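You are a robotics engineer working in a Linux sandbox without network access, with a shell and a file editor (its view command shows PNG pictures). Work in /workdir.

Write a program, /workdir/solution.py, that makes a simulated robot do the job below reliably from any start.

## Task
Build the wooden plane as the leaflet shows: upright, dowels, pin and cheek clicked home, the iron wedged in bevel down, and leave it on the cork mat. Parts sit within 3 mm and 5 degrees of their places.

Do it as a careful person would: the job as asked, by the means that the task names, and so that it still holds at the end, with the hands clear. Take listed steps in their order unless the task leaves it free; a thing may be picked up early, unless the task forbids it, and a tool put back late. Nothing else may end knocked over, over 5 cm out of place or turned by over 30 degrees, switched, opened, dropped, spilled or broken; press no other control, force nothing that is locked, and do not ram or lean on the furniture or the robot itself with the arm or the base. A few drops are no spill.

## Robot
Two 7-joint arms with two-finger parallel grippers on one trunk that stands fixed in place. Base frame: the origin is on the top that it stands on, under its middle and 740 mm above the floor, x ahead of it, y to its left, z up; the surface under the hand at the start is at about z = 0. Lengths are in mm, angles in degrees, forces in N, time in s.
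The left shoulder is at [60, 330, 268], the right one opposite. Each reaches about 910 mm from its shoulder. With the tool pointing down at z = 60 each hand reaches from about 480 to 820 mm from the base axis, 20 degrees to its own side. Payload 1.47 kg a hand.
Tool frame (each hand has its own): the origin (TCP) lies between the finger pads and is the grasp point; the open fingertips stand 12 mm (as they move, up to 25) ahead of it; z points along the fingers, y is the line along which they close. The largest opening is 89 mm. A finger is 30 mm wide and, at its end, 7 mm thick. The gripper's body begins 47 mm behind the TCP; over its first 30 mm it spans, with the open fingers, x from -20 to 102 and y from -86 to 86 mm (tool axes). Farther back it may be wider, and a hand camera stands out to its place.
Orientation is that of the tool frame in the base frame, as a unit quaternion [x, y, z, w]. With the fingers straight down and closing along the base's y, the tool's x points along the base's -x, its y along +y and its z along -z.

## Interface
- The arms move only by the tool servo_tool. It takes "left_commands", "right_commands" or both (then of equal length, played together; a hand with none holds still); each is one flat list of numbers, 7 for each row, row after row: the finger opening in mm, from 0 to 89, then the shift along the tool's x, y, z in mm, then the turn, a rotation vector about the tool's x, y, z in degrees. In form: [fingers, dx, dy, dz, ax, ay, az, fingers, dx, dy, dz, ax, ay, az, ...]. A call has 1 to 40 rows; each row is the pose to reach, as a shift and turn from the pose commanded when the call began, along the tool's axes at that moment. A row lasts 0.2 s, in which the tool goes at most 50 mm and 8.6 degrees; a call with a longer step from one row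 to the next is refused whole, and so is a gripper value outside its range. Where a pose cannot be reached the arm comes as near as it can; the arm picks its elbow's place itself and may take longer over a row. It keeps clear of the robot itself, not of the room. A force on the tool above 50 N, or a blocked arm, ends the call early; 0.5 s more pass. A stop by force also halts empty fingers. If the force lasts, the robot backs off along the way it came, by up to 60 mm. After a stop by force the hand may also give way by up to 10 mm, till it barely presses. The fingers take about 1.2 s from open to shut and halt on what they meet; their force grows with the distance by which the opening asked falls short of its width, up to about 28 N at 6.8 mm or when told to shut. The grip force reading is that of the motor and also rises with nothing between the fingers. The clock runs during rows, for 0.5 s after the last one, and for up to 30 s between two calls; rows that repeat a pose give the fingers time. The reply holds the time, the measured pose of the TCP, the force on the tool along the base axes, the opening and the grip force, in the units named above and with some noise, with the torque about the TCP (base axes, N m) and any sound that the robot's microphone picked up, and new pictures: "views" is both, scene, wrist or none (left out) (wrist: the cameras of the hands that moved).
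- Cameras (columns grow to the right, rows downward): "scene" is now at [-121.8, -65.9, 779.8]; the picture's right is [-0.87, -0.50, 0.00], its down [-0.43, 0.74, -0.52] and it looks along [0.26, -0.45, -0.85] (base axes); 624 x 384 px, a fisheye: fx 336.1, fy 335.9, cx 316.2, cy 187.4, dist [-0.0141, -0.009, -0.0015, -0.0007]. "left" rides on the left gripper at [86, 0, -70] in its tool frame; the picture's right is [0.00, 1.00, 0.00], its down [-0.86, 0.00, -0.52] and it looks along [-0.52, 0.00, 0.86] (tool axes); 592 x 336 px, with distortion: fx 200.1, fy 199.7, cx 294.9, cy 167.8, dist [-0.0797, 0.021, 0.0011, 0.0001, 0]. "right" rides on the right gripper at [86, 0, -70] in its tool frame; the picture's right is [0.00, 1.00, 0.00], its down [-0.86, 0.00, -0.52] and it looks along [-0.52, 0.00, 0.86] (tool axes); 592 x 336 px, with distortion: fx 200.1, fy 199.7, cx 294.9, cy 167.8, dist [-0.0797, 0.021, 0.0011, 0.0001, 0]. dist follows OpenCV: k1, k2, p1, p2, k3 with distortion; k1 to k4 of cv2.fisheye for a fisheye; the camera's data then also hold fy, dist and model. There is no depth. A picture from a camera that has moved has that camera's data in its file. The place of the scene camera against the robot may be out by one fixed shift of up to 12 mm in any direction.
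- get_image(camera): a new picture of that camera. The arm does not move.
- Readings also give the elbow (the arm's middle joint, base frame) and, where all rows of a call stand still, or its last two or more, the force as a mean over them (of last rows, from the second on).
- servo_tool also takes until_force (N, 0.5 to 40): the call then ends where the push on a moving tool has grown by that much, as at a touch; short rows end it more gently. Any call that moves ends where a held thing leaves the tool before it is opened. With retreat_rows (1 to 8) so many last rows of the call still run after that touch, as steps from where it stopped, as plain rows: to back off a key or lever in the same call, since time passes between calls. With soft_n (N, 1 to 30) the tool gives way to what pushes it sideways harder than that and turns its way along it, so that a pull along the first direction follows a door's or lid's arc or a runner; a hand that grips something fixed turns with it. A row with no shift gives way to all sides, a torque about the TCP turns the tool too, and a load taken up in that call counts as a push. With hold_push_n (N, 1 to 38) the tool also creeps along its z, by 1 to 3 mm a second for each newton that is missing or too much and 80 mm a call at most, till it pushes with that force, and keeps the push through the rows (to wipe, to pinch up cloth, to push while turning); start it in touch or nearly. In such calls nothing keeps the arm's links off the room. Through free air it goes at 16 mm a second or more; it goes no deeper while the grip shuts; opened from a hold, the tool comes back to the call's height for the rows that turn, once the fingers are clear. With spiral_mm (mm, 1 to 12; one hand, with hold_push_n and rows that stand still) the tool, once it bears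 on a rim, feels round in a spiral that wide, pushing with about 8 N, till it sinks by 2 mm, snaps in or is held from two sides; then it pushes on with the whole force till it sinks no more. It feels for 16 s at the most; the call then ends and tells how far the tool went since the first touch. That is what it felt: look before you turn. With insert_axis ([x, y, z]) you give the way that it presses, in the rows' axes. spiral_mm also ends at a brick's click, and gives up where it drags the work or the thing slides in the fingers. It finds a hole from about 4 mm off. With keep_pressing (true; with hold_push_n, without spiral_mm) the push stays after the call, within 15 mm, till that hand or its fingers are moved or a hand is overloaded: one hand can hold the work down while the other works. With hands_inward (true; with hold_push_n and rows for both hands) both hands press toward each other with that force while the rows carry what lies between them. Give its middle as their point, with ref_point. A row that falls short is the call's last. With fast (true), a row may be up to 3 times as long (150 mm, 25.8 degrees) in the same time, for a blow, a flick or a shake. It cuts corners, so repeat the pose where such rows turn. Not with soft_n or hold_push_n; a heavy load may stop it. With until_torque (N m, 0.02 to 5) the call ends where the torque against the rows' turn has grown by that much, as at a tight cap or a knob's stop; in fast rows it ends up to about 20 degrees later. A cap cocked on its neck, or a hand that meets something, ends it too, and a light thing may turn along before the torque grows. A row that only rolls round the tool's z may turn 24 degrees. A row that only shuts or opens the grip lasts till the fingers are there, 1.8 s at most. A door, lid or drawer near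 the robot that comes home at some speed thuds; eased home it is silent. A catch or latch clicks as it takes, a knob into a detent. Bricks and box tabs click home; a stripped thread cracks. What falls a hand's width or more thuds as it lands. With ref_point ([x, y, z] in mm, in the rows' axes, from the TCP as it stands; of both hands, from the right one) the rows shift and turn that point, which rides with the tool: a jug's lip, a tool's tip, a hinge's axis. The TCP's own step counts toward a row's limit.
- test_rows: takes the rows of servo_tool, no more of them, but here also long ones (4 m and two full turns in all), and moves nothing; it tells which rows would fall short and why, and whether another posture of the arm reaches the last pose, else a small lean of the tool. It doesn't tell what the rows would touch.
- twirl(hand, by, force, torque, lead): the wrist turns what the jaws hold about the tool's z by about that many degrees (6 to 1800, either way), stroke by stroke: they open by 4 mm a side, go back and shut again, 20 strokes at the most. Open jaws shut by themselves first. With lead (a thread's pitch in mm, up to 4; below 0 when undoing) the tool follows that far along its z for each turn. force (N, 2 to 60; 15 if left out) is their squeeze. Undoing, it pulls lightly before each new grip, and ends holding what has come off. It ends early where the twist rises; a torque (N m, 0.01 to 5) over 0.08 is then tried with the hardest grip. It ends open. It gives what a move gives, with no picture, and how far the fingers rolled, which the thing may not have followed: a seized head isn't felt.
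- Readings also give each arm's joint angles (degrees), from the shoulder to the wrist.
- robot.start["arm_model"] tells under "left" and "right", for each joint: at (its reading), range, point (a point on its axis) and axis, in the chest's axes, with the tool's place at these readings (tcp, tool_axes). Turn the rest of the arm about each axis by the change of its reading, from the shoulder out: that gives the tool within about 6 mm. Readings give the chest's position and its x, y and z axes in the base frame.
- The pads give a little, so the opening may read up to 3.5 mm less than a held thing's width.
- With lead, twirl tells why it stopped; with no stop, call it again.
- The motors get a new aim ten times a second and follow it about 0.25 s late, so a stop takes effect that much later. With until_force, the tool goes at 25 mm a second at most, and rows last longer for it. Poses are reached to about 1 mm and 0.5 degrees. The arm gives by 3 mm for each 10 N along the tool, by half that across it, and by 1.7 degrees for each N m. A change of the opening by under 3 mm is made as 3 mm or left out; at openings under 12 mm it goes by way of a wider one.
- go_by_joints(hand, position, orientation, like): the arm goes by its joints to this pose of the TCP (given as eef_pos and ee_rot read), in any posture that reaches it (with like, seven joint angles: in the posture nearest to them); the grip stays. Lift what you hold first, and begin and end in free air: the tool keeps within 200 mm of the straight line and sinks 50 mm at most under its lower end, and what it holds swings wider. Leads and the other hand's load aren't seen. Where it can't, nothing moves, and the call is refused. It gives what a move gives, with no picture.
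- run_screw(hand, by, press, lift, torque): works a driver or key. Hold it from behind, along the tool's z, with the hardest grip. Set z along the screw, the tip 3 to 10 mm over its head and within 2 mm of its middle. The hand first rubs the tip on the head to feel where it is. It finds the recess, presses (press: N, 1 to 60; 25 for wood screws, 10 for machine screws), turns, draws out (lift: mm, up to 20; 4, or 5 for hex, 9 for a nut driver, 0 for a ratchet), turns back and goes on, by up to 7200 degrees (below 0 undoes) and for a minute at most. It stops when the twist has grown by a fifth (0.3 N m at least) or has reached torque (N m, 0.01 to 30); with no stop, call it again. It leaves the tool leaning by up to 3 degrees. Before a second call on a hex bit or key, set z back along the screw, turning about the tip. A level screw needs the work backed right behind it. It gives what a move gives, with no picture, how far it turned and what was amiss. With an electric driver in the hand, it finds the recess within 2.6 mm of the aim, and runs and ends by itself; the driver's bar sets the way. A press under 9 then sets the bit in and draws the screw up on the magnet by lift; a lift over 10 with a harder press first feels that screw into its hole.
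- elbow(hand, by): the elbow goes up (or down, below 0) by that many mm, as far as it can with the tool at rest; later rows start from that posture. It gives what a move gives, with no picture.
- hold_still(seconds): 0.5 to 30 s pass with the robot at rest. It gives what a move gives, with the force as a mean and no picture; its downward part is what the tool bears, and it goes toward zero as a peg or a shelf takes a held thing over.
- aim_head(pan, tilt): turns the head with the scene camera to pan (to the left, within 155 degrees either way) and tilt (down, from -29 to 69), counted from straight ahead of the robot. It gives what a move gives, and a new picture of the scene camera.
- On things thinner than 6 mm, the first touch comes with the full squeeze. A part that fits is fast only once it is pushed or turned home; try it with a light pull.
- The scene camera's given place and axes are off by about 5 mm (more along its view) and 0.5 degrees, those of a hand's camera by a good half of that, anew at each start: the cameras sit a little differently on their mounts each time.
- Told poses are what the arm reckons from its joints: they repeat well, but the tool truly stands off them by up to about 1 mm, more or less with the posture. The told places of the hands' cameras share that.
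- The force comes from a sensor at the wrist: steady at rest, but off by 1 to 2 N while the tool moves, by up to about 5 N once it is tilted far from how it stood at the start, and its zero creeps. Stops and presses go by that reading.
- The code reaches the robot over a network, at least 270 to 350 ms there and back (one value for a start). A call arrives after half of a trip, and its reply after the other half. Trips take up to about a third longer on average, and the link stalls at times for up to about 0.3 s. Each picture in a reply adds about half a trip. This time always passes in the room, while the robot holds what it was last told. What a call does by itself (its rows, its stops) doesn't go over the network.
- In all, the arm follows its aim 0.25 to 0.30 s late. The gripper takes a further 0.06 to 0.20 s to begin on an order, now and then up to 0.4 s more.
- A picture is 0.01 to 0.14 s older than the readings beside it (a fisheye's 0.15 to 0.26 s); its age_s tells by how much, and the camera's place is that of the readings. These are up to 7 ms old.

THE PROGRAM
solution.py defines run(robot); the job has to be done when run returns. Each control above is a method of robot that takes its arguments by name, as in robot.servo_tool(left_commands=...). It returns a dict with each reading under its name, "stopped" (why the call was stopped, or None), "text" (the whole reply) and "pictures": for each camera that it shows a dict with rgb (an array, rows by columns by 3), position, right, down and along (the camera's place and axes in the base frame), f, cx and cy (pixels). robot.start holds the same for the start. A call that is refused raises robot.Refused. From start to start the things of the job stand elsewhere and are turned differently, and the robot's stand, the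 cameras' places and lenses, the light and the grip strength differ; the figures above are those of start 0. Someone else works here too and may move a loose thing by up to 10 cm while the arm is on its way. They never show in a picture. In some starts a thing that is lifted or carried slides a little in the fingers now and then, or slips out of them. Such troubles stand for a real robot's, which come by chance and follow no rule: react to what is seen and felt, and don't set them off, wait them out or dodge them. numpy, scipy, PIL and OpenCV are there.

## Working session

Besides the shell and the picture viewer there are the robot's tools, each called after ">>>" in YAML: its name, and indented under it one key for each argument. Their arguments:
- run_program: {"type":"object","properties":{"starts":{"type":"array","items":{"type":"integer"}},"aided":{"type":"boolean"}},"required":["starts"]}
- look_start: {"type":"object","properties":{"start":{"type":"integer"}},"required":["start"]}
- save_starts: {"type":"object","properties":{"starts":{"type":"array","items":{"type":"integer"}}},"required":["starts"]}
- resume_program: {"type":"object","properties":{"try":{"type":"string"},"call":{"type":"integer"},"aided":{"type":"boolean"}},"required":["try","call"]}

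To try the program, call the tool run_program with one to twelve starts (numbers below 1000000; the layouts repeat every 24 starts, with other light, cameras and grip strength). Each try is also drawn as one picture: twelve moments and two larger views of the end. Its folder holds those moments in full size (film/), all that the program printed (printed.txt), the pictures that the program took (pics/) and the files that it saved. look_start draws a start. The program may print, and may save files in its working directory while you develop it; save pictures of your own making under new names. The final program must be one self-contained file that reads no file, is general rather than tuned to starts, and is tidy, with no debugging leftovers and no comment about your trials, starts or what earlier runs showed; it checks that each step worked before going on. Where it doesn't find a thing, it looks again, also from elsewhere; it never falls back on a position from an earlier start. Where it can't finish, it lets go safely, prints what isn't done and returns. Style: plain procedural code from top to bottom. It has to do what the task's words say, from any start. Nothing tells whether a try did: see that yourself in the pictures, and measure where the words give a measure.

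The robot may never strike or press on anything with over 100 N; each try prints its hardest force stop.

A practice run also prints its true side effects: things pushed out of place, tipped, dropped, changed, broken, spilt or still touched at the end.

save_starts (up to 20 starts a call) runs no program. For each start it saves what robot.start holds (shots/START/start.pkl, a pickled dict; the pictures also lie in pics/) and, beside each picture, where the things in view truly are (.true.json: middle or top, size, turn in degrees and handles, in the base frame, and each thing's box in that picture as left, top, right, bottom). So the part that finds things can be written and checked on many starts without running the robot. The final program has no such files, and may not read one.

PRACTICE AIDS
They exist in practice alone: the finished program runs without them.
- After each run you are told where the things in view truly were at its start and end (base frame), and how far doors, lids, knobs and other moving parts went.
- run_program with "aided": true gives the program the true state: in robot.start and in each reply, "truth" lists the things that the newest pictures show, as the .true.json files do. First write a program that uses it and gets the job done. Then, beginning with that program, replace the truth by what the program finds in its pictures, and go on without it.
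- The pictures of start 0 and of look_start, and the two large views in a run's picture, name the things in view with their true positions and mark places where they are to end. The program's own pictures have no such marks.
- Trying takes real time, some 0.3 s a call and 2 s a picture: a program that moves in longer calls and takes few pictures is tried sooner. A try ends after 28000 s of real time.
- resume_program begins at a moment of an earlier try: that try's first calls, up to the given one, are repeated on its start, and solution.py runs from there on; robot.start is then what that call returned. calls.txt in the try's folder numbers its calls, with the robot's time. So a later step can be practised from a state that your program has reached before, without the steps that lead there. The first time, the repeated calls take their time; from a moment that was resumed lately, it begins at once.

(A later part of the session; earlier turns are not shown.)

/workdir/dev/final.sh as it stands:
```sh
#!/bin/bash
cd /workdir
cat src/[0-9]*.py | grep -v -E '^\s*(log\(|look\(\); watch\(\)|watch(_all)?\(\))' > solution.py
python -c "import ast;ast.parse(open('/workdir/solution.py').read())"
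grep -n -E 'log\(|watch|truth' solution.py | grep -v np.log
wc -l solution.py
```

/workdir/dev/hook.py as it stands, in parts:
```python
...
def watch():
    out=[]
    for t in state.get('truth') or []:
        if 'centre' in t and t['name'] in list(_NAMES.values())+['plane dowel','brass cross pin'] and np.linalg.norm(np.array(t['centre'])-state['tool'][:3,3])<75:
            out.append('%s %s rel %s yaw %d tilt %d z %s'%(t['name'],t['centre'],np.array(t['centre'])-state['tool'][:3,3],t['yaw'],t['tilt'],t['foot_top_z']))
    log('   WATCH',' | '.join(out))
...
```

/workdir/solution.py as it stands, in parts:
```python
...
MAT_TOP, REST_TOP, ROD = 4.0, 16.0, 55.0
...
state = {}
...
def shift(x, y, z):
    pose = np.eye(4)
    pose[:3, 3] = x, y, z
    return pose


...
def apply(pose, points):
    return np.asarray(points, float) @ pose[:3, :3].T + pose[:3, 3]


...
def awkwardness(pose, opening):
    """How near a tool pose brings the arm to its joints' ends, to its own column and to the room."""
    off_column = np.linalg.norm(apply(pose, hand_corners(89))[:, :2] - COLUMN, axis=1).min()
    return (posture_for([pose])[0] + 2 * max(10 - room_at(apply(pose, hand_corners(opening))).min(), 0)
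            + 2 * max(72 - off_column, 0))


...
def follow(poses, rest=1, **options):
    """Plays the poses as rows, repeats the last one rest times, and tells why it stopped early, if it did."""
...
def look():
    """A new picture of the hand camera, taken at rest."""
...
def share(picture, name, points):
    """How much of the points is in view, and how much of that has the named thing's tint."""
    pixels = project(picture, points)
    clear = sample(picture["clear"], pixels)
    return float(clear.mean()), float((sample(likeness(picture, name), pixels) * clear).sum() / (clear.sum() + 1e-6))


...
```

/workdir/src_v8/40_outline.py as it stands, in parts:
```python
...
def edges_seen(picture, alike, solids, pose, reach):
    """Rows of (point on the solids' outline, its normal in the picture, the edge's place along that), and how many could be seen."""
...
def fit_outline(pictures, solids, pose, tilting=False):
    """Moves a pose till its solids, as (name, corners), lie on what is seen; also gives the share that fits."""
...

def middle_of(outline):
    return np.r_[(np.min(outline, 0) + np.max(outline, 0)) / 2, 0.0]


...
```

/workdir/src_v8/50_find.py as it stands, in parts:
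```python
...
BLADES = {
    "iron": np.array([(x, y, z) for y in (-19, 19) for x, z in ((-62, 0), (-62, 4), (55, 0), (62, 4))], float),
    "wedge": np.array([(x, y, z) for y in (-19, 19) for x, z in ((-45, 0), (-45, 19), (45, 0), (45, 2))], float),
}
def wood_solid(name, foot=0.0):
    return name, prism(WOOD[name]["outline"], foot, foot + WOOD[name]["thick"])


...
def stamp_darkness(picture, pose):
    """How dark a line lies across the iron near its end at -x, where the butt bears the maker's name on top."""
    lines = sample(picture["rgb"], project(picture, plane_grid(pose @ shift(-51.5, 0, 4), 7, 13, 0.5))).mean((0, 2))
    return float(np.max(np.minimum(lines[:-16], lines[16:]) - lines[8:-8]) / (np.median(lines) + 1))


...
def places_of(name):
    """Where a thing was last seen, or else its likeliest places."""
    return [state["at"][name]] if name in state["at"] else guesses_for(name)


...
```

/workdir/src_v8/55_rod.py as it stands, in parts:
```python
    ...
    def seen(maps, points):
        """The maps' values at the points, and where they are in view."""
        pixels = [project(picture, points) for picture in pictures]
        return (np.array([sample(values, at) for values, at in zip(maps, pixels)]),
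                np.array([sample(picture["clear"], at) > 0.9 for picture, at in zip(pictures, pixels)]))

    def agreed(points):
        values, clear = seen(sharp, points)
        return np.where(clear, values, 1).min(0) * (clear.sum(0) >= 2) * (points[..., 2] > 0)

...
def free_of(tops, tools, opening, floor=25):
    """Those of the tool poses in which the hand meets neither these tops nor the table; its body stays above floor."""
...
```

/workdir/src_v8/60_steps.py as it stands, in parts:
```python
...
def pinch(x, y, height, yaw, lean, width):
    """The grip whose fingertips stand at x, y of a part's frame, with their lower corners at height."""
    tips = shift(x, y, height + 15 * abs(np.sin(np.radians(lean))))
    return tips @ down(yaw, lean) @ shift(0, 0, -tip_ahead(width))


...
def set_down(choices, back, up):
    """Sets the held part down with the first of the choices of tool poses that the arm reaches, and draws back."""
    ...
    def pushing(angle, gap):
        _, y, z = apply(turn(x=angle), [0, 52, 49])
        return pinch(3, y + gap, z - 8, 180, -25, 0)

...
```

```bash
cd /workdir && sed -n 1001,1330p solution.py
```

```text
def patch_maps(picture, name):
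    """Where large patches have the thing's tint, and how far each pixel lies from their rims (4 where unseen)."""
    disc, clear = cv2.getStructuringElement(cv2.MORPH_ELLIPSE, (5, 5)), (picture["clear"] > 0.9).astype(np.uint8)
    patch = (cv2.medianBlur(likeness(picture, name), 5) > 0.75).astype(np.uint8)
    patch = cv2.morphologyEx(cv2.morphologyEx(patch, cv2.MORPH_OPEN, disc), cv2.MORPH_CLOSE, disc, iterations=2)
    rim = (cv2.dilate(patch, np.ones((3, 3), np.uint8)) - patch) * clear
    distance = np.minimum(cv2.distanceTransform(1 - rim, cv2.DIST_L2, 3), 10)
    return np.where(clear, patch, 0.6).astype(np.float32), np.where(clear, distance, 4).astype(np.float32)


def outline_misfit(pictures, maps, corners):
    """For each set of a convex solid's corners, how many pixels its outline lies off the patches on average."""
    misfit = np.maximum(-corners[..., 2].min(1) - 1, 0)
    for picture, (patch, distance) in zip(pictures, maps):
        pixels = project(picture, corners)
        hull = np.take_along_axis(pixels, (pixels @ ring(1, 24).T).argmax(1)[..., None], 1)
        sides = np.roll(hull, -1, 1) - hull
        lengths = np.linalg.norm(sides, axis=-1)
        off = np.mean([sample(distance - 4, hull + sides * along) + 4 for along in (0.1, 0.37, 0.63, 0.9)], 0)
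        bare = 0.4 - sample(patch - 0.6, 0.7 * hull + 0.3 * pixels.mean(1, keepdims=True))
        misfit += ((off * lengths).sum(1) / (lengths.sum(1) + 1e-6) + 6 * bare.mean(1)) / len(pictures)
    return misfit


def tumbled_pose(pictures, name, near):
    """The pose of a part that may lie any way round, from pictures of several sides round a point, or None."""
    if len(pictures) < 2:
        return None
    corners, chance = shape_of(name)[0][0][1], np.random.default_rng(0)
    for other, solid in placed_solids(name):
        if TINTS.get(other) == TINTS.get(name) and other in WOOD:
            pictures = [masked(picture, solid) for picture in pictures]
    maps, middle = [patch_maps(picture, name) for picture in pictures], corners.mean(0)
    space = np.vstack([plane_grid(shift(near[0], near[1], z), 200, 200, 4) for z in np.arange(2, 100, 5)])
    votes = np.array([sample(patch, project(picture, space)) for picture, (patch, _) in zip(pictures, maps)])
    points = space[(votes.min(0) > 0.5) & (votes.max(0) > 0.9)]
    points = points[room_at(points) > 5]
    if len(points) == 0:
        return None

    def judged(places, turns):
        misfit = outline_misfit(pictures, maps, places[:, None] + (corners - middle) @ turns.inv().as_matrix())
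        return misfit + 10 * (turns.as_matrix()[:, 2, 2] < 0) * (name not in ("heel", "toe"))

    places, turns = chance.choice(points, 20000), Rotation.random(20000, chance)
    best = np.argsort(judged(places, turns))[:200]
    for size in np.geomspace(1, 0.03, 40):
        parents, steps = np.repeat(best, 10), size * np.tile(np.linspace(0, 1, 10), len(best))[:, None]
        places = places[parents] + 12 * steps * chance.normal(size=(len(parents), 3))
        turns = Rotation.from_rotvec(0.4 * steps * chance.normal(size=(len(parents), 3))) * turns[parents]
        misfits = judged(places, turns)
        best = misfits.reshape(-1, 10).argmin(1) + 10 * np.arange(len(best))
    starts = []
    for k in best[np.argsort(misfits[best])]:
        start = shift(*places[k]) @ turn(*turns[k].as_rotvec(degrees=True))
        if len(starts) < 10 and all(max(apart(start, other)) > 15 for other in starts):
            starts.append(start)
    solids = [(name, corners)]
    pose, fitting = max((fit_outline(pictures, solids, start @ shift(*-middle), True) for start in starts), key=lambda fit: fit[1])
    if name == "iron":
        pose = max((pose, pose @ turn(z=180)), key=lambda way: sum(stamp_darkness(picture, way) for picture in pictures))
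    if pose[2, 2] > 0.95:
        feet = (0, MAT_TOP, MAT_TOP + WOOD[name]["seat"] if name in WOOD else REST_TOP)
        levels = [flat(*apply(pose, middle)[:2], foot, yaw_of(pose)) @ shift(*-middle[:2], 0) for foot in feet]
        level = max((fit_outline(pictures, solids, start) for start in levels), key=lambda fit: fit[1])
        pose, fitting = level if level[1] > fitting - 0.06 else (pose, fitting)
    return pose if fitting > 0.55 and room_at(apply(pose, [middle]))[0] > 8 else None


# ---------------------------------------------------------------- handling parts

UP = np.array([0.0, 0.0, 1.0])
PECKS = [(x, y, 0.0) for x, y in [(0, 0), *ring(1.4, 6), *ring(2.7, 12)]]


def pinch(x, y, height, yaw, lean, width):
    """The grip whose fingertips stand at x, y of a part's frame, with their lower corners at height."""
    tips = shift(x, y, height + 15 * abs(np.sin(np.radians(lean))))
    return tips @ down(yaw, lean) @ shift(0, 0, -tip_ahead(width))


def edge_grips(places, height):
    """Grips across a wooden part's sole and top, each given as (x, yaw, lean)."""
    return [pinch(x, 26, height, yaw, lean, 52) for x, yaw, lean in places]


def grasp(pose, grip, width, corners, play=16):
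    """Comes down on a part and shuts the fingers on it; gives the grip as it came out."""
    state["opening"], across = width + play, (pose @ grip)[:3, 1]
    move(shift(*55 * unit(UP - across * across[2])) @ pose @ grip)
    if feel(pose @ grip, 8) and state["tool"][2, 3] > (pose @ grip)[2, 3] + 3:
        raise Setback("the fingers met something on their way down")
    set_fingers(max(width - 12, 0))
    if abs(state["width"] - width) > 2.5:
        raise Setback("the fingers did not close on the part")
    x, _, z = (inverse(pose @ grip) @ state["tool"])[:3, 3]
    grip = grip @ shift(x, 0, z)
    state["held"] = {"grip": grip, "width": width, "corners": apply(inverse(grip), corners), "source": state["aim"]}
    return grip


def release(hover):
    """Takes the push off the tool, opens the fingers and draws back to a hover."""
    if state["width"] > state["opening"] + 3:
        state["let go"] = state["tool"]
    state["held"] = None
    follow([state["tool"]], rest=2)
    set_fingers(min(state["width"] + 16, 89))
    clear = shift(*(hover[:3, 3] - state["aim"][:3, 3]) * 0.4) @ state["aim"]
    glide(between(state["aim"], clear, 8) + between(clear, hover))


def feed(seat, back, mouth, offsets):
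    """Feeds the held part toward its seat, from back, till it is past the mouth; gives the seat that took it."""
    if feel(shift(*back * (mouth + 5)) @ seat, 5):
        raise Setback("the part has slid in the fingers")
    for offset in offsets:
        place = shift(*offset) @ seat
        move(shift(*back * (mouth + 5)) @ place, 4)
        for force, least in ((5, 0.9), (10, 2.5)):
            touched = feel(shift(*back * (mouth - 4.5)) @ place, force, 1)
            depth = mouth - (state["tool"][:3, 3] - place[:3, 3]) @ back
            if not touched or depth > 2.5:
                return place
            if depth < -2.5:
                raise Setback("the part has slid in the fingers")
            if depth < least:
                break
    move(shift(*back * (mouth + 5)) @ seat, 4)
    raise Setback("the part did not find its way in")


def clear_hand():
    """Lays a held part down where it was taken, and raises the open hand."""
    if state["held"]:
        source, lowest = state["held"]["source"], apply(state["aim"], state["held"]["corners"])[:, 2].min()
        glide(between(state["aim"], raised(state["aim"], max(state["clear height"] - lowest, 5)), 10))
        travel(raised(source, 85))
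        move(raised(source, 30))
        feel(raised(source, -4), 5)
    release(raised(state["tool"], np.clip(150 - state["tool"][2, 3], 10, 100)))


def prod(point, direction, tool, force, depth):
    """Pushes with the shut fingertips on a point, along a direction; tool gives their orientation."""
    def at(ahead):
        return shift(*(point + direction * ahead - tool[:3, 3])) @ tool @ shift(0, 0, -tip_ahead(0))

    state["opening"] = 0
    travel(raised(at(-25), 30), at(0))
    move(at(-12), 10)
    feel(at(depth), force, 1)
    move(at(-25), 10)
    move(raised(at(-25), 50))


# ---------------------------------------------------------------- picking up what has fallen

# The middle of a part's grips, other places for them along its x, and the fingertips' heights over that middle.
HOLDS = {"heel": ((-50, 26, 20), (0, -10), (3, 10)), "toe": ((62, 26, 20), (0,), (3, 10)),
         "walnut": ((0, 26, 4.5), (0, 25, -25, 50, -50), (-7, -3.5)), "iron": ((0, 0, 2), (0, -25, 25, -45), (-5, -1.5)),
         "wedge": ((-15, 0, 7), (0, -15), (-6, -2))}


def untried(tools):
    return [tool for tool in tools if all(max(apart(tool, other)) > 10 for other in state["tried"])]


def pick_up(pose, choices, corners, targets=(None,)):
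    """Lifts a loose part by the first of the choices, as (width, tool poses), that the arm reaches; gives the grip."""
    height = state["clear height"] + 13
    for target, (width, tools) in itertools.product(targets, choices):
        state["opening"] = width + 14
        grip = hover_over(pose, [inverse(pose) @ tool for tool in untried(tools)], target, height)
        if grip is not None:
            state["tried"].append(pose @ grip)
            grip = grasp(pose, grip, width, corners, 14)
            move(raised(pose @ grip, height), 10)
            return grip
    return None


def set_down(choices, back, up):
    """Sets the held part down with the first of the choices of tool poses that the arm reaches, and draws back."""
    for tools in choices:
        tool = hover_over(np.eye(4), tools, None, state["clear height"] + 5)
        if tool is not None:
            move(raised(tool, 20), 10)
            feel(raised(tool, -6), 3, 2)
            release(raised(state["tool"] @ shift(0, 0, -back), up))
            move(raised(state["aim"], 66 - up))
            return
    raise Setback("there is no room to set the fallen part down")


def rod_grips(rod, radius, tops):
    """Choices of free tool poses on a fallen rod; the first ones let it be stood up at once."""
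    def grips(alongs, yaws, leans, width):
        tools = [flat(*apply(rod, [0, 0, ROD / 2 + along]), yaw_of(rod @ turn(y=-90)) + yaw)
                 @ pinch(ahead, 0, -radius - 1, 0, lean, width)
                 for (lean, ahead), along, yaw in itertools.product(leans, alongs, yaws)]
        return free_of(tops, tools, width + 14)

    lies, standing = rod[2, 2] < 0.2, [(20, 0), (13, 0)]
    tools = grips((16, 9), [180], standing, 2 * radius) + (grips((-16, -9), [0], standing, 2 * radius) if lies else [])
    others = [(0, 0), (0, 10), (0, -10), (20, 11), (-20, -11), (35, 11), (-35, -11)]
    return [(2 * radius, [tool for tool in tools if awkwardness(tool, 24) < 25]),
            (2 * radius, grips((0, 15, -15), (0, 180), others, 2 * radius)),
            (ROD, grips([0], (90, -90), others, ROD) if lies else [])]


def stand_rod(number):
    """Finds a rod that has left the fingers, stands it on the cherry cheek if it has fallen, and gives its place."""
    corners = rod_solid(number)[1]
    radius, body, tops = corners[:, 0].max(), state["at"]["body"], tops_of_things()
    stands = [body @ flat(x, 38, 9, yaw) for x in (-48, 34) for yaw in range(0, 360, 20)]
    lying = shift(-ROD / 2, 0, radius) @ turn(y=90)
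    beds = [body @ flat(14, y, 9, yaw) @ lying for y in (34, 42) for yaw in (0, 180)]
    beds += [state["at"]["mat"] @ flat(30, y, MAT_TOP, yaw) @ lying for y in (-85, 85) for yaw in range(0, 360, 45)]
    sockets = [body @ shift(*HOLES[number], 0), state["at"]["block"] @ shift(SLOTS[number], 0, 0)]
    for _ in range(4):
        rod = seek(rod_in, number, [0, 0, ROD / 2], [state["let go"], *sockets], 110)
        if rod is None:
            raise Setback("the rod that left the fingers was not found")
        if rod[2, 2] > 0.95:
            place = apply(rod, [0, 0, ROD / 2])[:2]
            return shift(*place, tops[np.linalg.norm(tops[:, :2] - place, axis=1) < 2.5, 2].max(initial=11) - 5)
        grip = pick_up(rod, rod_grips(rod, radius, tops), corners)
        if grip is None:
            raise Setback("there is no room for the fingers at the fallen rod")
        if rod[2, 2] < 0.2 and grip[2, 0] < 0:
            grip = turn(x=180) @ shift(0, 0, -ROD) @ grip
        set_down((free_of(tops, [place @ grip for place in places], state["width"] + 16) for places in (stands, beds)), 30, 65)
    raise Setback("the fallen rod does not stay on its end")


def frame_across(point, across):
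    """The frame at a point whose y is this direction, with its z as near to up as that allows."""
    frame, up = shift(*point), unit(UP - across * across[2])
    frame[:3, :3] = np.array([np.cross(across, up), across, up]).T
    return frame


def part_grips(name, pose, tops):
    """Choices of free tool poses across a fallen part's y or z, whichever lies more level first."""
    (x, y, z), alongs, heights = HOLDS[name]
    corners, choices = shape_of(name)[0][0][1], []
    for axis in sorted((1, 2), key=lambda axis: abs(pose[2, axis]) - 0.1 * axis):
        width, tools = 15 if (name, axis) == ("wedge", 2) else np.ptp(corners[:, axis]), []
        leans = (0, -18, 18, -35, 35, -50, 50) if abs(pose[2, axis]) < 0.75 else ()
        for lean, along, yaw in itertools.product(leans, alongs, (0, 180)):
            frame = frame_across(apply(pose, [x + along, y, z]), pose[:3, axis])
            tools += free_of(tops, [frame @ pinch(0, 0, height, yaw, lean, width) for height in heights], width + 14, 15)[:1]
        choices.append((width, tools))
    return choices


def landings(name, part, grip, tops):
    """Free tool poses that set a held part down, turned as given, on the table where the heel block lay."""
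    part = shift(*-apply(part, HOLDS[name][0])) @ part
    height = -apply(part, shape_of(name)[0][0][1])[:, 2].min()
    spots = np.vstack([polar(62, 240, 0)[:2, 3] + ring(radius, count) for radius, count in ((0, 1), (40, 6))])
    tools = [flat(*spot, height, yaw) @ part @ grip for spot in spots for yaw in range(0, 360, 30)]
    return free_of(tops, [tool for tool in tools if room_at(apply(tool, [WRIST]))[0] > 100], state["width"] + 16, 5)


def retrieve(name, seat, grips, width):
    """Lays a part that has left the fingers face up and clear; gives the grips that suit it, none if it is on its seat."""
    site, middle, tops = state["sites"][name], shift(*HOLDS[name][0]), tops_of_things(name)
    pose = spot(look(), name, site)
    if pose is not None and max(apart(pose, site)) < 8:
        return grips
    for _ in range(5):
        pose = seek(tumbled_pose, name, middle[:3, 3], [state["let go"], site @ middle, seat @ middle], 190)
        if pose is None:
            return grips
        if all(np.less(apart(pose @ middle, seat @ middle), (6, 8))):
            return []
        level = pose[2, 2] > 0.999 and abs(laid(name, pose)[2, 3] - pose[2, 3]) < 5
        if level:
            pose = state["at"][name] = laid(name, pose)
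            if max(apart(pose @ middle, site @ middle)) < 15:
                return grips
            easy = [grip for grip in grips if free_of(tops, [pose @ grip], width + 16) and awkwardness(pose @ grip, 68) < 40]
            if easy and (name in WOOD or pose[2, 3] > REST_TOP - 1):
                return easy
        homes = [site] if name not in ("heel", "toe") and pose[2, 2] > 0.7 else []
        grip = pick_up(pose, part_grips(name, pose, tops), shape_of(name)[0][0][1], homes + [None])
        if grip is None and level:
            return grips
        if grip is None:
            raise Setback("there is no room for the fingers at the fallen part")
        axis = 1 if abs(grip[1, 1]) > 0.7 else 2
        face_up = [[home @ grip for home in homes], landings(name, np.eye(4), grip, tops)]
        if axis == 1 and any(face_up):
            set_down(face_up, 0, 65)
        else:
            tipped = turn(x=56) @ inverse(frame_across(pose[:3, 3], pose[:3, axis])) @ pose
            set_down([landings(name, tipped, grip, tops)], 55, 0)
    raise Setback("the fallen part does not come to lie face up")


# ---------------------------------------------------------------- the leaflet's steps

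def bring(name, grips, width, target, corners):
    """Carries a thing low over the mat to the target, where the arm can work on it."""
    for _ in range(4):
        pose, grip = locate(name, grips, target, 70 if name == "upright" else 100)
        distance, angle = apart(pose, target)
        if distance < 5 and angle < 3:
            return
        grip = grasp(pose, grip, width, corners)
        move(raised(pose @ grip, 8), 4)
        move(raised(target @ grip, 6), 10)
        feel(raised(target @ grip, -3), 5, 1)
        release(raised(target @ grip, 80))
        state["at"][name] = target
    raise Setback("it does not stay where it is set down")


def lay_body(name="body", slack=20):
    """Lays the cherry cheek, with all that is on it, where the arm can work on all of it."""
    site = state["at"]["mat"] @ flat(68, 0, MAT_TOP, -90)
    distance, angle = apart(state["at"][name], site)
    if name == "cherry" or distance > slack or angle > 10:
        places = [(side * x, yaw + side * skew, lean) for x, skew in ((50, 0), (60, 0), (60, 12))
                  for lean in (-15, -25, -35, -45) for side, yaw in ((1, 0), (-1, 180))]
        bring(name, edge_grips(places, 1.5), 52, site, wood_solid("cherry")[1])
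    state["at"]["body"] = state["at"][name]
```

```bash
cd /workdir && sed -n 1331,1620p solution.py
```

```text
def end_miss(picture, end):
    """How far the held rod's chamfered end is seen off this point along the fingers' width, as a level shift."""
    toward, misses = unit((picture["told"][:3, 3] - end) * [1, 1, 0]), np.arange(-11, 14, 0.2)
    tints = sample(picture["tint"], project(picture, end + (2.7 + misses[:, None]) * toward))
    rod, beyond = np.median(tints[:20], 0), np.median(tints[-20:], 0)
    miss = misses[np.cumsum((tints - (rod + beyond) / 2) @ (rod - beyond)).argmax()]
    return toward * miss * (np.linalg.norm(rod - beyond) > 0.15)


def reach_rod(number, hold):
    """Hovers over a rod that stands in its slot, or that has been stood up after a fall; gives the tool pose on it."""
    radius = rod_solid(number)[1][:, 0].max()
    if state["tries"] == 0 or state["tries"] % 2:
        block, grip = locate("block", [flat(SLOTS[number], 0, 8, yaw) @ hold for yaw in (0, 180)], height=75)
        if state["tries"] == 0 or hole_centre(look(), block @ shift(SLOTS[number], 0, 24), radius + 0.5) is None:
            return block @ grip
    locate("body", [shift(*HOLES[number], 3) @ hold], height=75)
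    place = stand_rod(number)
    tools = [place @ turn(z=yaw) @ hold for yaw in range(0, 360, 30)]
    tool = hover_over(np.eye(4), untried(free_of(tops_of_things(), tools, 2 * radius + 16)), None, 75)
    if tool is None:
        raise Setback("the rod stands out of the hand's reach")
    state["tried"].append(tool)
    return tool


def fit_rod(number):
    """Takes a dowel or the pin from its slot in the block and clicks it into its hole in the cherry cheek."""
    lay_body()
    state["in block"].discard(number)
    name, corners = rod_solid(number)
    in_cheek, hold = shift(*HOLES[number], 3), shift(0, 0, ROD) @ down(0, -15 if number < 2 else 15)
    tool = reach_rod(number, hold)
    grip = grasp(tool @ inverse(hold), hold, np.ptp(corners[:, 0]), corners)
    move(raised(tool, 78), 10)
    body, _ = locate("body", [in_cheek @ grip], height=75)
    beside = body @ shift(0, 10, 6) @ in_cheek @ grip
    move(raised(beside, 16), 15)
    if not feel(raised(beside, -14), 3, 2):
        raise Setback("the rod's end did not meet the cheek")
    length = state["tool"][2, 3] - beside[2, 3]
    move(raised(state["aim"], 5), 5)
    miss = end_miss(look(), raised(state["tool"] @ inverse(grip), -length)[:3, 3])
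    seat = shift(*(length * UP - miss)) @ body @ in_cheek @ grip
    move(raised(seat, 11), 5)
    state["heard"] = ""
    seat = feed(seat, UP, 6, PECKS)
    for force in (24, 32):
        if "snap" not in state["heard"]:
            feel(raised(seat, -force * 0.42), force - max(state["force"][2], 0), 1)
    if "snap" not in state["heard"]:
        raise Setback("no click was heard")
    state["built"].append((name, apply(in_cheek, corners)))
    release(raised(seat, 75))


def lower_wood(name, grips):
    """Slides a block or the walnut cheek down over the rods; the cheek is pressed till it clicks."""
    lay_body()
    part = WOOD[name]
    mouth = 58 - part["seat"]
    _, grip = locate(name, grips, raised(state["at"]["body"], part["seat"]))
    body, _ = locate("body", [raised(grip, part["seat"])])
    source, grip = locate(name, grips, raised(body, part["seat"]))
    grip = grasp(source, grip, 52, wood_solid(name)[1])
    state["sites"].setdefault(name, source)
    state["survey"] = [masked(picture, apply(source, wood_solid(name)[1])) for picture in state["survey"]]
    move(raised(source @ grip, 80), 15)
    seat = raised(body, part["seat"]) @ grip
    if not travel(raised(seat, mouth + 18), seat):
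        raise Setback("the arm did not get over the body")
    state["heard"] = ""
    seat = feed(seat, UP, mouth, PECKS)
    held, state["held"] = state["held"], None
    if name == "walnut":
        feel(raised(seat, -14), 30, 1)
    else:
        feel(raised(seat, -4), 8)
    if "snap" not in state["heard"] and state["tool"][2, 3] - seat[2, 3] > mouth - 3 and state["width"] > 48:
        state["held"] = held
        raise Setback("it did not come down on its seat")
    release(raised(seat, 100))
    in_view, alike = share(look(), name, apply(body, inner_points(part["outline"], part["seat"] + part["thick"])))
    if alike < 0.5 and "snap" not in state["heard"]:
        raise Setback("it is not seen on the body")


def fit_wood(name, places):
    """Puts a block or the walnut cheek on the body, unless it has slipped onto its seat."""
    grips = edge_grips(places, 1.5 if name == "walnut" else 20)
    if name in state["sites"]:
        grips = retrieve(name, raised(state["at"]["body"], WOOD[name]["seat"]), grips, 52)
    if grips:
        lower_wood(name, grips)
    state["built"].append(wood_solid(name, WOOD[name]["seat"]))


def press_walnut():
    """Presses on the walnut cheek if it has not clicked yet."""
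    for x in (0, -45, 55):
        if "snap" not in state["heard"]:
            body = state["at"]["body"]
            prod(apply(body, [x, 22, 58]), -UP, body @ down(180, 0), 35, 16)
    if "snap" not in state["heard"]:
        raise Setback("no click was heard")


def roll_over():
    """Rolls the body over the edge of its sole with the shut fingertips, which stroke up its top as they push."""
    def pushing(angle, gap):
        _, y, z = apply(turn(x=angle), [0, 52, 49])
        return pinch(3, y + gap, z - 8, 180, -25, 0)

    locate("body", [pushing(0, -26)], height=85)
    lay_body(slack=12)
    body, _ = locate("body", [pushing(0, -26)], height=85)
    set_fingers(0)
    move(raised(body @ pushing(0, 18), 35))
    if feel(body @ pushing(0, 18), 6):
        raise Setback("the fingers met something on their way down")
    follow([body @ pushing(angle, np.interp(angle, (0, 30), (16, 8))) for angle in np.linspace(0, 55, 19)], until_force=10)
    move(raised(state["aim"], 60))
    set_fingers(89)
    upright = spot(look(), "upright", body @ shift(0, -33, 0))
    if upright is None:
        raise Setback("the body did not roll onto its sole")
    state["at"]["upright"] = upright


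def set_upright():
    grips = [shift(x, 0, 42) @ down(180, -35) for x in (-20, -35, -50, -65)]
    bring("upright", grips, 58, state["at"]["mat"] @ flat(86, 0, MAT_TOP, -90), prism(rectangle(95, 29), 0, 52))


def drive_home(name, bed, grip):
    """Pushes the held iron down to the mat, or the held wedge in till it is tight; past its place, more gently."""
    if name == "iron":
        feel(bed @ shift(0, 0, -0.5) @ grip, 5, 1)
        return
    for depth in np.arange((inverse(bed) @ state["aim"] @ inverse(grip))[0, 3] + 1.25, 16, 1.25):
        follow([bed @ shift(depth, 0, -0.2 - 0.2 * depth) @ grip])
        sunk = (bed @ grip)[2, 3] - state["tool"][2, 3]
        if np.linalg.norm(state["force"]) > (26 if sunk < 1.5 else 10):
            return


def on_bed(name, bed):
    """The pose of a blade whose thick end is seen on the bed, or None."""
    picture, (thick_end, thin_end) = look(), (BLADES[name][side * BLADES[name][:, 0] > 0] for side in (-1, 1))
    butt = [(name, np.vstack([thick_end, 0.65 * thick_end + 0.35 * thin_end]))]
    seen, fitting = max((fit_outline([picture], butt, bed @ shift(x, 0, 0)) for x in (0, -10, -20, -30)), key=lambda fit: fit[1])
    return seen if fitting > 0.5 and abs((inverse(bed) @ seen)[1, 3]) < 5 and apart(bed, seen)[1] < 8 else None


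def feed_blade(name, grips, bed):
    """Takes a blade from its rest and feeds it down the bed into the throat; gives the bed as felt, and the grip."""
    mouth, near = (71.5, -18) if name == "iron" else (56.3, -4)
    source, grip = locate(name, grips, bed, 80)
    if name == "iron" and source[2, 3] < REST_TOP - 1:
        grip = raised(grip, 4)
    grip = grasp(source, grip, 38, BLADES[name])
    state["sites"].setdefault(name, source)
    move(raised(source @ grip, 10), 4)
    move(raised(source @ grip, 105), 15)
    back, across = -bed[:3, 0], bed[:3, 1]
    seat = bed @ shift(0, 0, 1.8) @ grip
    if not travel(raised(shift(*back * (mouth + 8)) @ seat, 45), seat):
        raise Setback("the arm did not get over the body")
    move(shift(*back * (mouth + 8)) @ seat, 10)
    place = feed(seat, back, mouth - 3, [across * side for side in (0, 1.2, -1.2, 2.4, -2.4)])
    bed = shift(*(place[:3, 3] - seat[:3, 3])) @ bed
    state["held"], state["clear height"] = None, 102.0
    feel(bed @ shift(near, 0, 1.2) @ grip, 8, 2)
    return bed, grip


def fit_blade(name):
    """Slides the iron down the bed to the sole, or drives the wedge in between the iron and the pin."""
    if name == "iron":
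        in_body = BED @ shift(-58, 0, 0)
        grips = [pinch(-45, 0, -3.5, 180, -15, 38), pinch(-53, 0, -3, 0, 0, 38), pinch(-53, 0, -5, 0, -15, 38)]
    else:
        in_body = BED @ shift(-55.7, 0, 4)
        grips = [pinch(-30, 0, 1, yaw, lean, 38) for yaw, lean in ((180, -15), (0, 0), (0, -15), (0, 10))]
    bed, seen = locate("upright", [shift(-20, 0, 42) @ down(180, -35)], height=90)[0] @ in_body, None
    if name in state["sites"]:
        grip = hover_over(bed, grips, None, 80)
        if grip is None:
            raise Setback("the arm did not get over the body")
        seen = on_bed(name, bed)
        if seen is None:
            grips = retrieve(name, bed, grips, 38)
            seen = None if grips else bed
    for _ in range(3):
        if seen is None:
            bed, grip = feed_blade(name, grips, bed)
        else:
            grip = grasp(seen, grip, 38, BLADES[name])
            state["held"], state["clear height"] = None, 102.0
        drive_home(name, bed, grip)
        release(raised(state["tool"] @ shift(0, 0, -30), 40))
        seen = on_bed(name, bed)
        if seen is None:
            raise Setback("it is not seen in the body")
        if (inverse(bed) @ seen)[0, 3] > -4:
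            state["built"].append((name, apply(inverse(STAND) @ in_body, BLADES[name])))
            return
    raise Setback("it does not go home")


def raise_hands():
    """Brings both hands up and clear of the leaflet, and the left one out of the way."""
    over = shift(state["left"][0, 3] - 40, state["left"][1, 3], 380) @ down()
    poses = between(state["left"], over, 40) + between(over, shift(330, 220, 420) @ down(), 40)
    if take_in(state["robot"].servo_tool(left_commands=rows_for(poses, state["left"], 89.0)))["stopped"]:
        raise Setback("the left hand was stopped")
    x, y, z = state["tool"][:3, 3]
    move(shift(min(x, 370), y, max(z, 360 if x > 300 else 300)) @ down())


def look_around():
    find_surroundings()
    calibrate()
    find_surroundings()
    survey((80, 45, -45, -85))


STEPS = [
    ("raise the hands", raise_hands),
    ("look around", look_around),
    ("lay out the cherry cheek", lay_body, "cherry"),
    ("click in the first dowel", fit_rod, 0),
    ("click in the second dowel", fit_rod, 1),
    ("click in the third dowel", fit_rod, 2),
    ("click in the fourth dowel", fit_rod, 3),
    ("click in the pin", fit_rod, 4),
    ("fit the heel block", fit_wood, "heel", [(-50, yaw, lean) for yaw in (0, 180) for lean in (10, -10, 25, -25)]),
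    ("fit the toe block", fit_wood, "toe", [(62, yaw, lean) for yaw in (0, 180) for lean in (10, -10, 25, -25)]),
    ("put on the walnut cheek", fit_wood, "walnut",
     [(-10, 180, -15), (-30, 180, -15), (-30, 180, -5), (0, 180, 0), (15, 180, 15), (30, 180, 10), (10, 180, 25)]),
    ("click the walnut cheek home", press_walnut),
    ("roll the body upright", roll_over),
    ("set the body square on the mat", set_upright),
    ("put in the iron", fit_blade, "iron"),
    ("drive in the wedge", fit_blade, "wedge"),
]


def carry_out(title, action, *arguments):
    """Tries a step till it has worked, and tells whether it has."""
    state["tried"] = []
    for state["tries"] in range(8):
        try:
            if state["tries"]:
                clear_hand()
            action(*arguments)
            return True
        except (Setback, state["robot"].Refused) as trouble:
            print(f"Could not {title}: {trouble}.")
    return False


def withdraw():
    """Lays down what is still held and takes the hand away from the work."""
    clear_hand()
    set_fingers(89)
    travel(polar(0, 210, 220, 0, -10))


def note_start(robot):
    state.clear()
    state.update({"robot": robot, "model": robot.start["arm_model"]["right"], "opening": 89.0, "heard": "",
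                  "chest": np.array(robot.start["chest position"], float), "mount": np.zeros(6), "at": {},
                  "sites": {}, "held": None, "clear height": 72.0, "in block": set(range(5)), "built": [wood_solid("cherry")]})
    state["let go"] = measured(take_in(robot.start))


def run(robot):
    note_start(robot)
    left_to_do = list(STEPS)
    while left_to_do and carry_out(*left_to_do[0]):
        left_to_do.pop(0)
    carry_out("take the hand away", withdraw)
    print("Not done: " + "; ".join(step[0] for step in left_to_do) + "." if left_to_do else "The plane is built.")
```

```bash
cd /workdir && awk 'length>120{print FILENAME": "FNR": "length": "$0}' src/*.py; python -m pyflakes solution.py 2>&1 | head; grep -n "log(" src/*.py | grep -v np.log; cat dev/hook.py
```

```text
src/40_outline.py: 44: 133:     """Rows of (point on the solids' outline, its normal in the picture, the edge's place along that), and how many could be seen."""
src/40_outline.py: 69: 124:         found, in_view = zip(*(edges_seen(picture, alike, solids, pose, reach) for picture, alike in zip(pictures, alikes)))
src/50_find.py: 71: 127:     pose, fitting = max((fit_outline([picture], shape, start) for shape in shapes for start in starts), key=lambda fit: fit[1])
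src/55_rod.py: 17: 125:     sites = [pose for name in BLADES for pose in ([state["sites"][name]] if name in state["sites"] else places_of(name)[:1])]
src/55_rod.py: 64: 129:         return agreed(middles[:, None] + np.linspace(-26, 26, 14)[:, None] * axis).mean(1) * (1.35 if abs(axis[2]) > 0.99 else 1)
src/57_loose.py: 63: 131:     pose, fitting = max((fit_outline(pictures, solids, start @ shift(*-middle), True) for start in starts), key=lambda fit: fit[1])
src/57_loose.py: 64: 171:     log("      tumbled", name, apply(pose, middle), "yaw %d tilt %d share %.2f" % (yaw_of(pose), np.degrees(np.arccos(min(pose[2, 2], 1))), fitting), truth_of(name, pose))
src/57_loose.py: 66: 121:         pose = max((pose, pose @ turn(z=180)), key=lambda way: sum(stamp_darkness(picture, way) for picture in pictures))
src/60_steps.py: 95: 121:          "walnut": ((0, 26, 4.5), (0, 25, -25, 50, -50), (-7, -3.5)), "iron": ((0, 0, 2), (0, -25, 25, -45), (-5, -1.5)),
src/60_steps.py: 167: 127:         set_down((free_of(tops, [place @ grip for place in places], state["width"] + 16) for places in (stands, beds)), 30, 65)
src/60_steps.py: 187: 125:             tools += free_of(tops, [frame @ pinch(0, 0, height, yaw, lean, width) for height in heights], width + 14, 15)[:1]
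src/60_steps.py: 202: 123:     """Lays a part that has left the fingers face up and clear; gives the grips that suit it, none if it is on its seat."""
src/60_steps.py: 218: 125:             easy = [grip for grip in grips if free_of(tops, [pose @ grip], width + 16) and awkwardness(pose @ grip, 68) < 40]
src/60_steps.py: 391: 123:     follow([body @ pushing(angle, np.interp(angle, (0, 30), (16, 8))) for angle in np.linspace(0, 55, 19)], until_force=10)
src/60_steps.py: 422: 129:     seen, fitting = max((fit_outline([picture], butt, bed @ shift(x, 0, 0)) for x in (0, -10, -20, -30)), key=lambda fit: fit[1])
src/90_run.py: 28: 127:                   "sites": {}, "held": None, "clear height": 72.0, "in block": set(range(5)), "built": [wood_solid("cherry")]})
python3.13: No module named pyflakes
src/10_base.py:303:            log("   DROPPED", state["tool"][:3, 3])
src/50_find.py:50:    log("   hole misses", np.array(misses)[:, :2].ravel() if misses else None)
src/50_find.py:72:    log("   spot", name, pose[:3, 3], "%.2f share %.2f" % (yaw_of(pose), fitting))
src/50_find.py:126:    log("   costs", np.array(costs))
src/50_find.py:146:                log("   found", name, pose[:3, 3], "%.2f" % yaw_of(pose), truth_of(name, pose))
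src/50_find.py:220:            log("   mount", views, miss, state["mount"])
src/55_rod.py:82:    log("      rod", line[:3], unit(line[3:]), "%.2f" % score)
src/57_loose.py:64:    log("      tumbled", name, apply(pose, middle), "yaw %d tilt %d share %.2f" % (yaw_of(pose), np.degrees(np.arccos(min(pose[2, 2], 1))), fitting), truth_of(name, pose))
src/57_loose.py:71:        log("      level", level[0][:3, 3], "%.2f" % level[1])
src/60_steps.py:56:            log("   feed", np.array(offset), "depth %.1f" % depth)
src/60_steps.py:306:    log("   probe %.1f" % (state["tool"][2, 3] - beside[2, 3]))
src/60_steps.py:310:    log("   end miss", miss); watch()
src/60_steps.py:347:    log("   seat %.1f" % (state["tool"][2, 3] - seat[2, 3]))
src/60_steps.py:353:    log("   CHECK", name, "%.2f %.2f" % (in_view, alike)); watch()
src/60_steps.py:413:        log("   drive %.1f sunk %.1f F %.1f" % (depth, sunk, np.linalg.norm(state["force"])))
src/60_steps.py:423:    log("   CHECK", name, (inverse(bed) @ seen)[:3, 3], "%.2f" % fitting); watch()


# ---- development only
import pickle as _pk, os as _os, builtins as _bi
np.set_printoptions(precision=2,suppress=True,linewidth=200)
def log(*a):
    with open('log.txt','a') as f: _bi.print(*a,file=f)
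_look=look
def look():
    import sys
    p=_look()
    state['n']=state.get('n',0)+1
    q={k:v for k,v in p.items() if k not in('tint','clear')}; q['blue']=state['blue']; q['rgb']=p['rgb'].astype(np.uint8); q['mount']=state['mount'].copy(); q['truth']=state.get('truth')
    f=sys._getframe(1); q['tag']=f.f_code.co_name+'<'+f.f_back.f_code.co_name
    q['known']={k:v for k,v in state.get('at',{}).items()}; q['held']=state['held']; q['in block']=set(state['in block']); q['step']=state.get('step'); q['built']=list(state.get('built',[]))
    _pk.dump(q,open('p%03d.pkl'%state['n'],'wb'))
    p['n']=state['n']
    log('   look',state['n'],q['tag'])
    return p
class _Spy:
    def __init__(s,r,k=0): s._r=r; s.start=r.start; s.Refused=r.Refused; s.k=k
    def __getattr__(s,name):
        fn=getattr(s._r,name)
        def call(**kw):
            import sys
            f=sys._getframe(1); names=[]
            while f and len(names)<5 and f.f_code.co_name!='run':
                if f.f_code.co_name not in('follow','glide','<genexpr>','<listcomp>'): names.append(f.f_code.co_name)
                f=f.f_back
            s.k+=1
            try: r=fn(**kw)
            except Exception as e:
                log(s.k,name,'REFUSED',e); raise
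            if r.get('truth'): state['truth']=r['truth']
            if 'right_eef_pos' in r:
                extra={k:v for k,v in r.items() if not k.startswith(('left','right','chest','head','stopped')) and k not in('text','time','stopped','truth','pictures')}
                st=(r['stopped'] or '').replace('(right hand)','')
                st='TOUCH' if 'as much as was asked' in st else st[:200]
                log(s.k,'<'.join(names[:3]),{k:round(float(v)) if isinstance(v,float) else v for k,v in kw.items() if k not in('right_commands','left_commands','position','orientation','like','hand')} or '','t%.0f'%r['time'],r['right_eef_pos'],'F',r['right_wrist_force'],'w',r['right_width'],'q',' '.join('%d'%v for v in r['right_joint angles']),st,extra or '')
            elif name=='test_rows' and 'fall short' in r['text']: log(s.k,'test',r['text'][:300].replace('\n',' '))
            return r
        return call
def dump(tag):
    d={k:v for k,v in state.items() if k not in('robot','reply','truth')}; d['k']=state['robot'].k
    d['survey']=[{**p,'rgb':p['rgb'].astype(np.uint8),'tint':None,'clear':None} for p in d.get('survey',[])]
    _pk.dump(d,open('state_%s.pkl'%tag,'wb')); log('== dump',tag,'after call',state['robot'].k)
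def restore(robot,blob):
    import base64,zlib
    state.update(_pk.loads(zlib.decompress(base64.b64decode(blob)))); state['robot']=_Spy(robot,state['k'])
    state['survey']=[develop({**p,'rgb':p['rgb'].astype(np.float32)}) for p in state['survey']]
    state.setdefault('sites',{})
    aim=state['aim']; take_in(robot.start); state['aim']=aim
_NAMES={'cherry':'cherry plane cheek','body':'cherry plane cheek','upright':'cherry plane cheek','heel':'heel block','toe':'toe block','walnut':'walnut plane cheek','block':'dowel block','iron':'thick plane iron','wedge':'plane wedge'}
def truth_of(name,pose):
    for t in state.get('truth') or []:
        if t['name']==_NAMES[name]:
            m=np.array([0,24.5,0]) if name=='upright' else middle_of(shape_of(name)[1])
            return 'ERR %s %.1f'%((apply(pose,m)-t['centre'])[:2],wrap(yaw_of(pose)-t['yaw']))
    return ''
def watch():
    out=[]
    for t in state.get('truth') or []:
        if 'centre' in t and t['name'] in list(_NAMES.values())+['plane dowel','brass cross pin'] and np.linalg.norm(np.array(t['centre'])-state['tool'][:3,3])<75:
            out.append('%s %s rel %s yaw %d tilt %d z %s'%(t['name'],t['centre'],np.array(t['centre'])-state['tool'][:3,3],t['yaw'],t['tilt'],t['foot_top_z']))
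    log('   WATCH',' | '.join(out))
def watch_all():
    log('   ALL',' | '.join('%s %s yaw %d tilt %d z %s'%(t['name'],t['centre'],t['yaw'],t['tilt'],t['foot_top_z']) for t in state.get('truth') or [] if 'centre' in t and t['name'] in list(_NAMES.values())+['plane dowel','brass cross pin'] and np.linalg.norm(np.array(t['centre'])[:2]-state['tool'][:2,3])<130))
def run(robot):
    import traceback
    first=-1
    if 'BLOB' in globals(): restore(robot,BLOB); first=state['step']+1
    else: note_start(_Spy(robot))
    try:
        for k in range(first,min(len(STEPS)-1,globals().get('LAST',99)+1)):
            state['step']=k; state['tried']=[]; title,action,*args=STEPS[k+1]; log('==== STEP',k,title)
            t0=globals().get('FIRST_TRY',0) if k==first else 0
            for state['tries'] in range(t0,t0+globals().get('TRIES',8)):
                try:
                    if state['tries']: clear_hand()
                    action(*args); break
                except (Setback,robot.Refused) as e:
                    log('==== SETBACK',e); look(); watch_all(); dump('set%02d_%d'%(k,state['tries']))
            else: raise Setback('gave up')
            if k>=0: dump('%02d'%k)
        log('==== DONE'); withdraw(); look()
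    except Exception:
        log('==== FAILED',traceback.format_exc()); look()
```

```bash
cd /workdir && python - <<'E'
def rep(f,a,b):
    s=open(f).read(); assert s.count(a)==1,(f,a); open(f,'w').write(s.replace(a,b))
rep('src/40_outline.py','''"""Rows of (point on the solids' outline, its normal in the picture, the edge's place along that), and how many could be seen."""''',
 '''"""Rows of (outline point, its normal in the picture, the edge's place along that), and how many are in view."""''')
rep('src/40_outline.py','''        found, in_view = zip(*(edges_seen(picture, alike, solids, pose, reach) for picture, alike in zip(pictures, alikes)))
''','''        found, in_view = zip(*(edges_seen(*view, solids, pose, reach) for view in zip(pictures, alikes)))
''')
rep('src/40_outline.py','''def middle_of(outline):''','''def best_fit(fits):
    return max(fits, key=lambda fit: fit[1])


def middle_of(outline):''')
rep('src/50_find.py','''max((fit_outline([picture], shape, start) for shape in shapes for start in starts), key=lambda fit: fit[1])''','''best_fit(fit_outline([picture], shape, start) for shape in shapes for start in starts)''')
rep('src/55_rod.py','''    sites = [pose for name in BLADES for pose in ([state["sites"][name]] if name in state["sites"] else places_of(name)[:1])]
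''','''    sites = [state["sites"][name] for name in BLADES if name in state["sites"]]
    sites += [pose for name in BLADES if name not in state["sites"] for pose in places_of(name)[:1]]
''')
rep('src/55_rod.py','''        return agreed(middles[:, None] + np.linspace(-26, 26, 14)[:, None] * axis).mean(1) * (1.35 if abs(axis[2]) > 0.99 else 1)
''','''        along = middles[:, None] + np.linspace(-26, 26, 14)[:, None] * axis
        return agreed(along).mean(1) * (1.35 if abs(axis[2]) > 0.99 else 1)
''')
rep('src/57_loose.py','''max((fit_outline(pictures, solids, start @ shift(*-middle), True) for start in starts), key=lambda fit: fit[1])''','''best_fit(fit_outline(pictures, solids, start @ shift(*-middle), True) for start in starts)''')
rep('src/57_loose.py','''key=lambda way: sum(stamp_darkness(picture, way) for picture in pictures))''','''key=lambda way: sum(stamp_darkness(view, way) for view in pictures))''')
rep('src/57_loose.py','''max((fit_outline(pictures, solids, start) for start in levels), key=lambda fit: fit[1])''','''best_fit(fit_outline(pictures, solids, start) for start in levels)''')
rep('src/60_steps.py','''HOLDS = {"heel": ((-50, 26, 20), (0, -10), (3, 10)), "toe": ((62, 26, 20), (0,), (3, 10)),
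         "walnut": ((0, 26, 4.5), (0, 25, -25, 50, -50), (-7, -3.5)), "iron": ((0, 0, 2), (0, -25, 25, -45), (-5, -1.5)),
         "wedge": ((-15, 0, 7), (0, -15), (-6, -2))}
''','''HOLDS = {
    "heel": ((-50, 26, 20), (0, -10), (3, 10)),
    "toe": ((62, 26, 20), (0,), (3, 10)),
    "walnut": ((0, 26, 4.5), (0, 25, -25, 50, -50), (-7, -3.5)),
    "iron": ((0, 0, 2), (0, -25, 25, -45), (-5, -1.5)),
    "wedge": ((-15, 0, 7), (0, -15), (-6, -2)),
}
''')
rep('src/60_steps.py','''        set_down((free_of(tops, [place @ grip for place in places], state["width"] + 16) for places in (stands, beds)), 30, 65)
''','''        choices = [[place @ grip for place in places] for places in (stands, beds)]
        set_down((free_of(tops, tools, 2 * radius + 16 if grip_is_across else ROD + 16) for tools in choices), 30, 65)
''')
rep('src/60_steps.py','''2 * radius + 16 if grip_is_across else ROD + 16''','''state["width"] + 16''')
rep('src/60_steps.py','''            tools += free_of(tops, [frame @ pinch(0, 0, height, yaw, lean, width) for height in heights], width + 14, 15)[:1]
''','''            deepest_first = [frame @ pinch(0, 0, height, yaw, lean, width) for height in heights]
            tools += free_of(tops, deepest_first, width + 14, 15)[:1]
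''')
rep('src/60_steps.py','''"""Lays a part that has left the fingers face up and clear; gives the grips that suit it, none if it is on its seat."""''','''"""Lays a part that has left the fingers face up and clear; gives the grips that suit it, none if it is seated."""''')
rep('src/60_steps.py','''            easy = [grip for grip in grips if free_of(tops, [pose @ grip], width + 16) and awkwardness(pose @ grip, 68) < 40]
''','''            easy = [grip for grip in grips
                    if free_of(tops, [pose @ grip], width + 16) and awkwardness(pose @ grip, 68) < 40]
''')
rep('src/60_steps.py','''    follow([body @ pushing(angle, np.interp(angle, (0, 30), (16, 8))) for angle in np.linspace(0, 55, 19)], until_force=10)
''','''    stroke = [body @ pushing(angle, np.interp(angle, (0, 30), (16, 8))) for angle in np.linspace(0, 55, 19)]
    follow(stroke, until_force=10)
''')
rep('src/60_steps.py','''max((fit_outline([picture], butt, bed @ shift(x, 0, 0)) for x in (0, -10, -20, -30)), key=lambda fit: fit[1])''','''best_fit(fit_outline([picture], butt, bed @ shift(x, 0, 0)) for x in (0, -10, -20, -30))''')
rep('src/90_run.py','''                  "sites": {}, "held": None, "clear height": 72.0, "in block": set(range(5)), "built": [wood_solid("cherry")]})
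''','''                  "sites": {}, "held": None, "clear height": 72.0, "in block": set(range(5)),
                  "built": [wood_solid("cherry")]})
''')
E
dev/final.sh; awk 'length>120{print FNR": "length": "$0}' solution.py; md5sum solution.py
python - <<'E'
import ast,re
src=open('/workdir/solution.py').read()
t=ast.parse(src)
names=[n.name for n in t.body if isinstance(n,ast.FunctionDef)]+[x.id for n in t.body if isinstance(n,ast.Assign) for tt in n.targets for x in ast.walk(tt) if isinstance(x,ast.Name)]
for n in names:
    if len(re.findall(r'\b'+n+r'\b',src))<2: print('unused',n)
for f in ast.walk(t):
    if isinstance(f,ast.FunctionDef):
        st={x.id for x in ast.walk(f) if isinstance(x,ast.Name) and isinstance(x.ctx,ast.Store)}|{a.arg for a in f.args.args}
        ld={x.id for x in ast.walk(f) if isinstance(x,ast.Name) and isinstance(x.ctx,ast.Load)}
        for v in st-ld-{'_'}: print('unused local',f.name,v)
E
```

```text
1631 solution.py
e66e119bd06f441d961ca37726432b98  solution.py
unused run
unused local lower_wood in_view
```

```bash
cd /workdir && python - <<'E'
def rep(f,a,b):
    s=open(f).read(); assert s.count(a)==1,(f,a); open(f,'w').write(s.replace(a,b))
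rep('src/60_steps.py','in_view, alike = share(look(), name, apply(body, inner','_, alike = share(look(), name, apply(body, inner')
rep('src/60_steps.py','log("   CHECK", name, "%.2f %.2f" % (in_view, alike)); watch()','log("   CHECK", name, "%.2f" % alike); watch()')
E
dev/final.sh; md5sum solution.py
```

```text
1631 solution.py
bbcf5ac734895c6d7b6138fa7c8b9e72  solution.py
```

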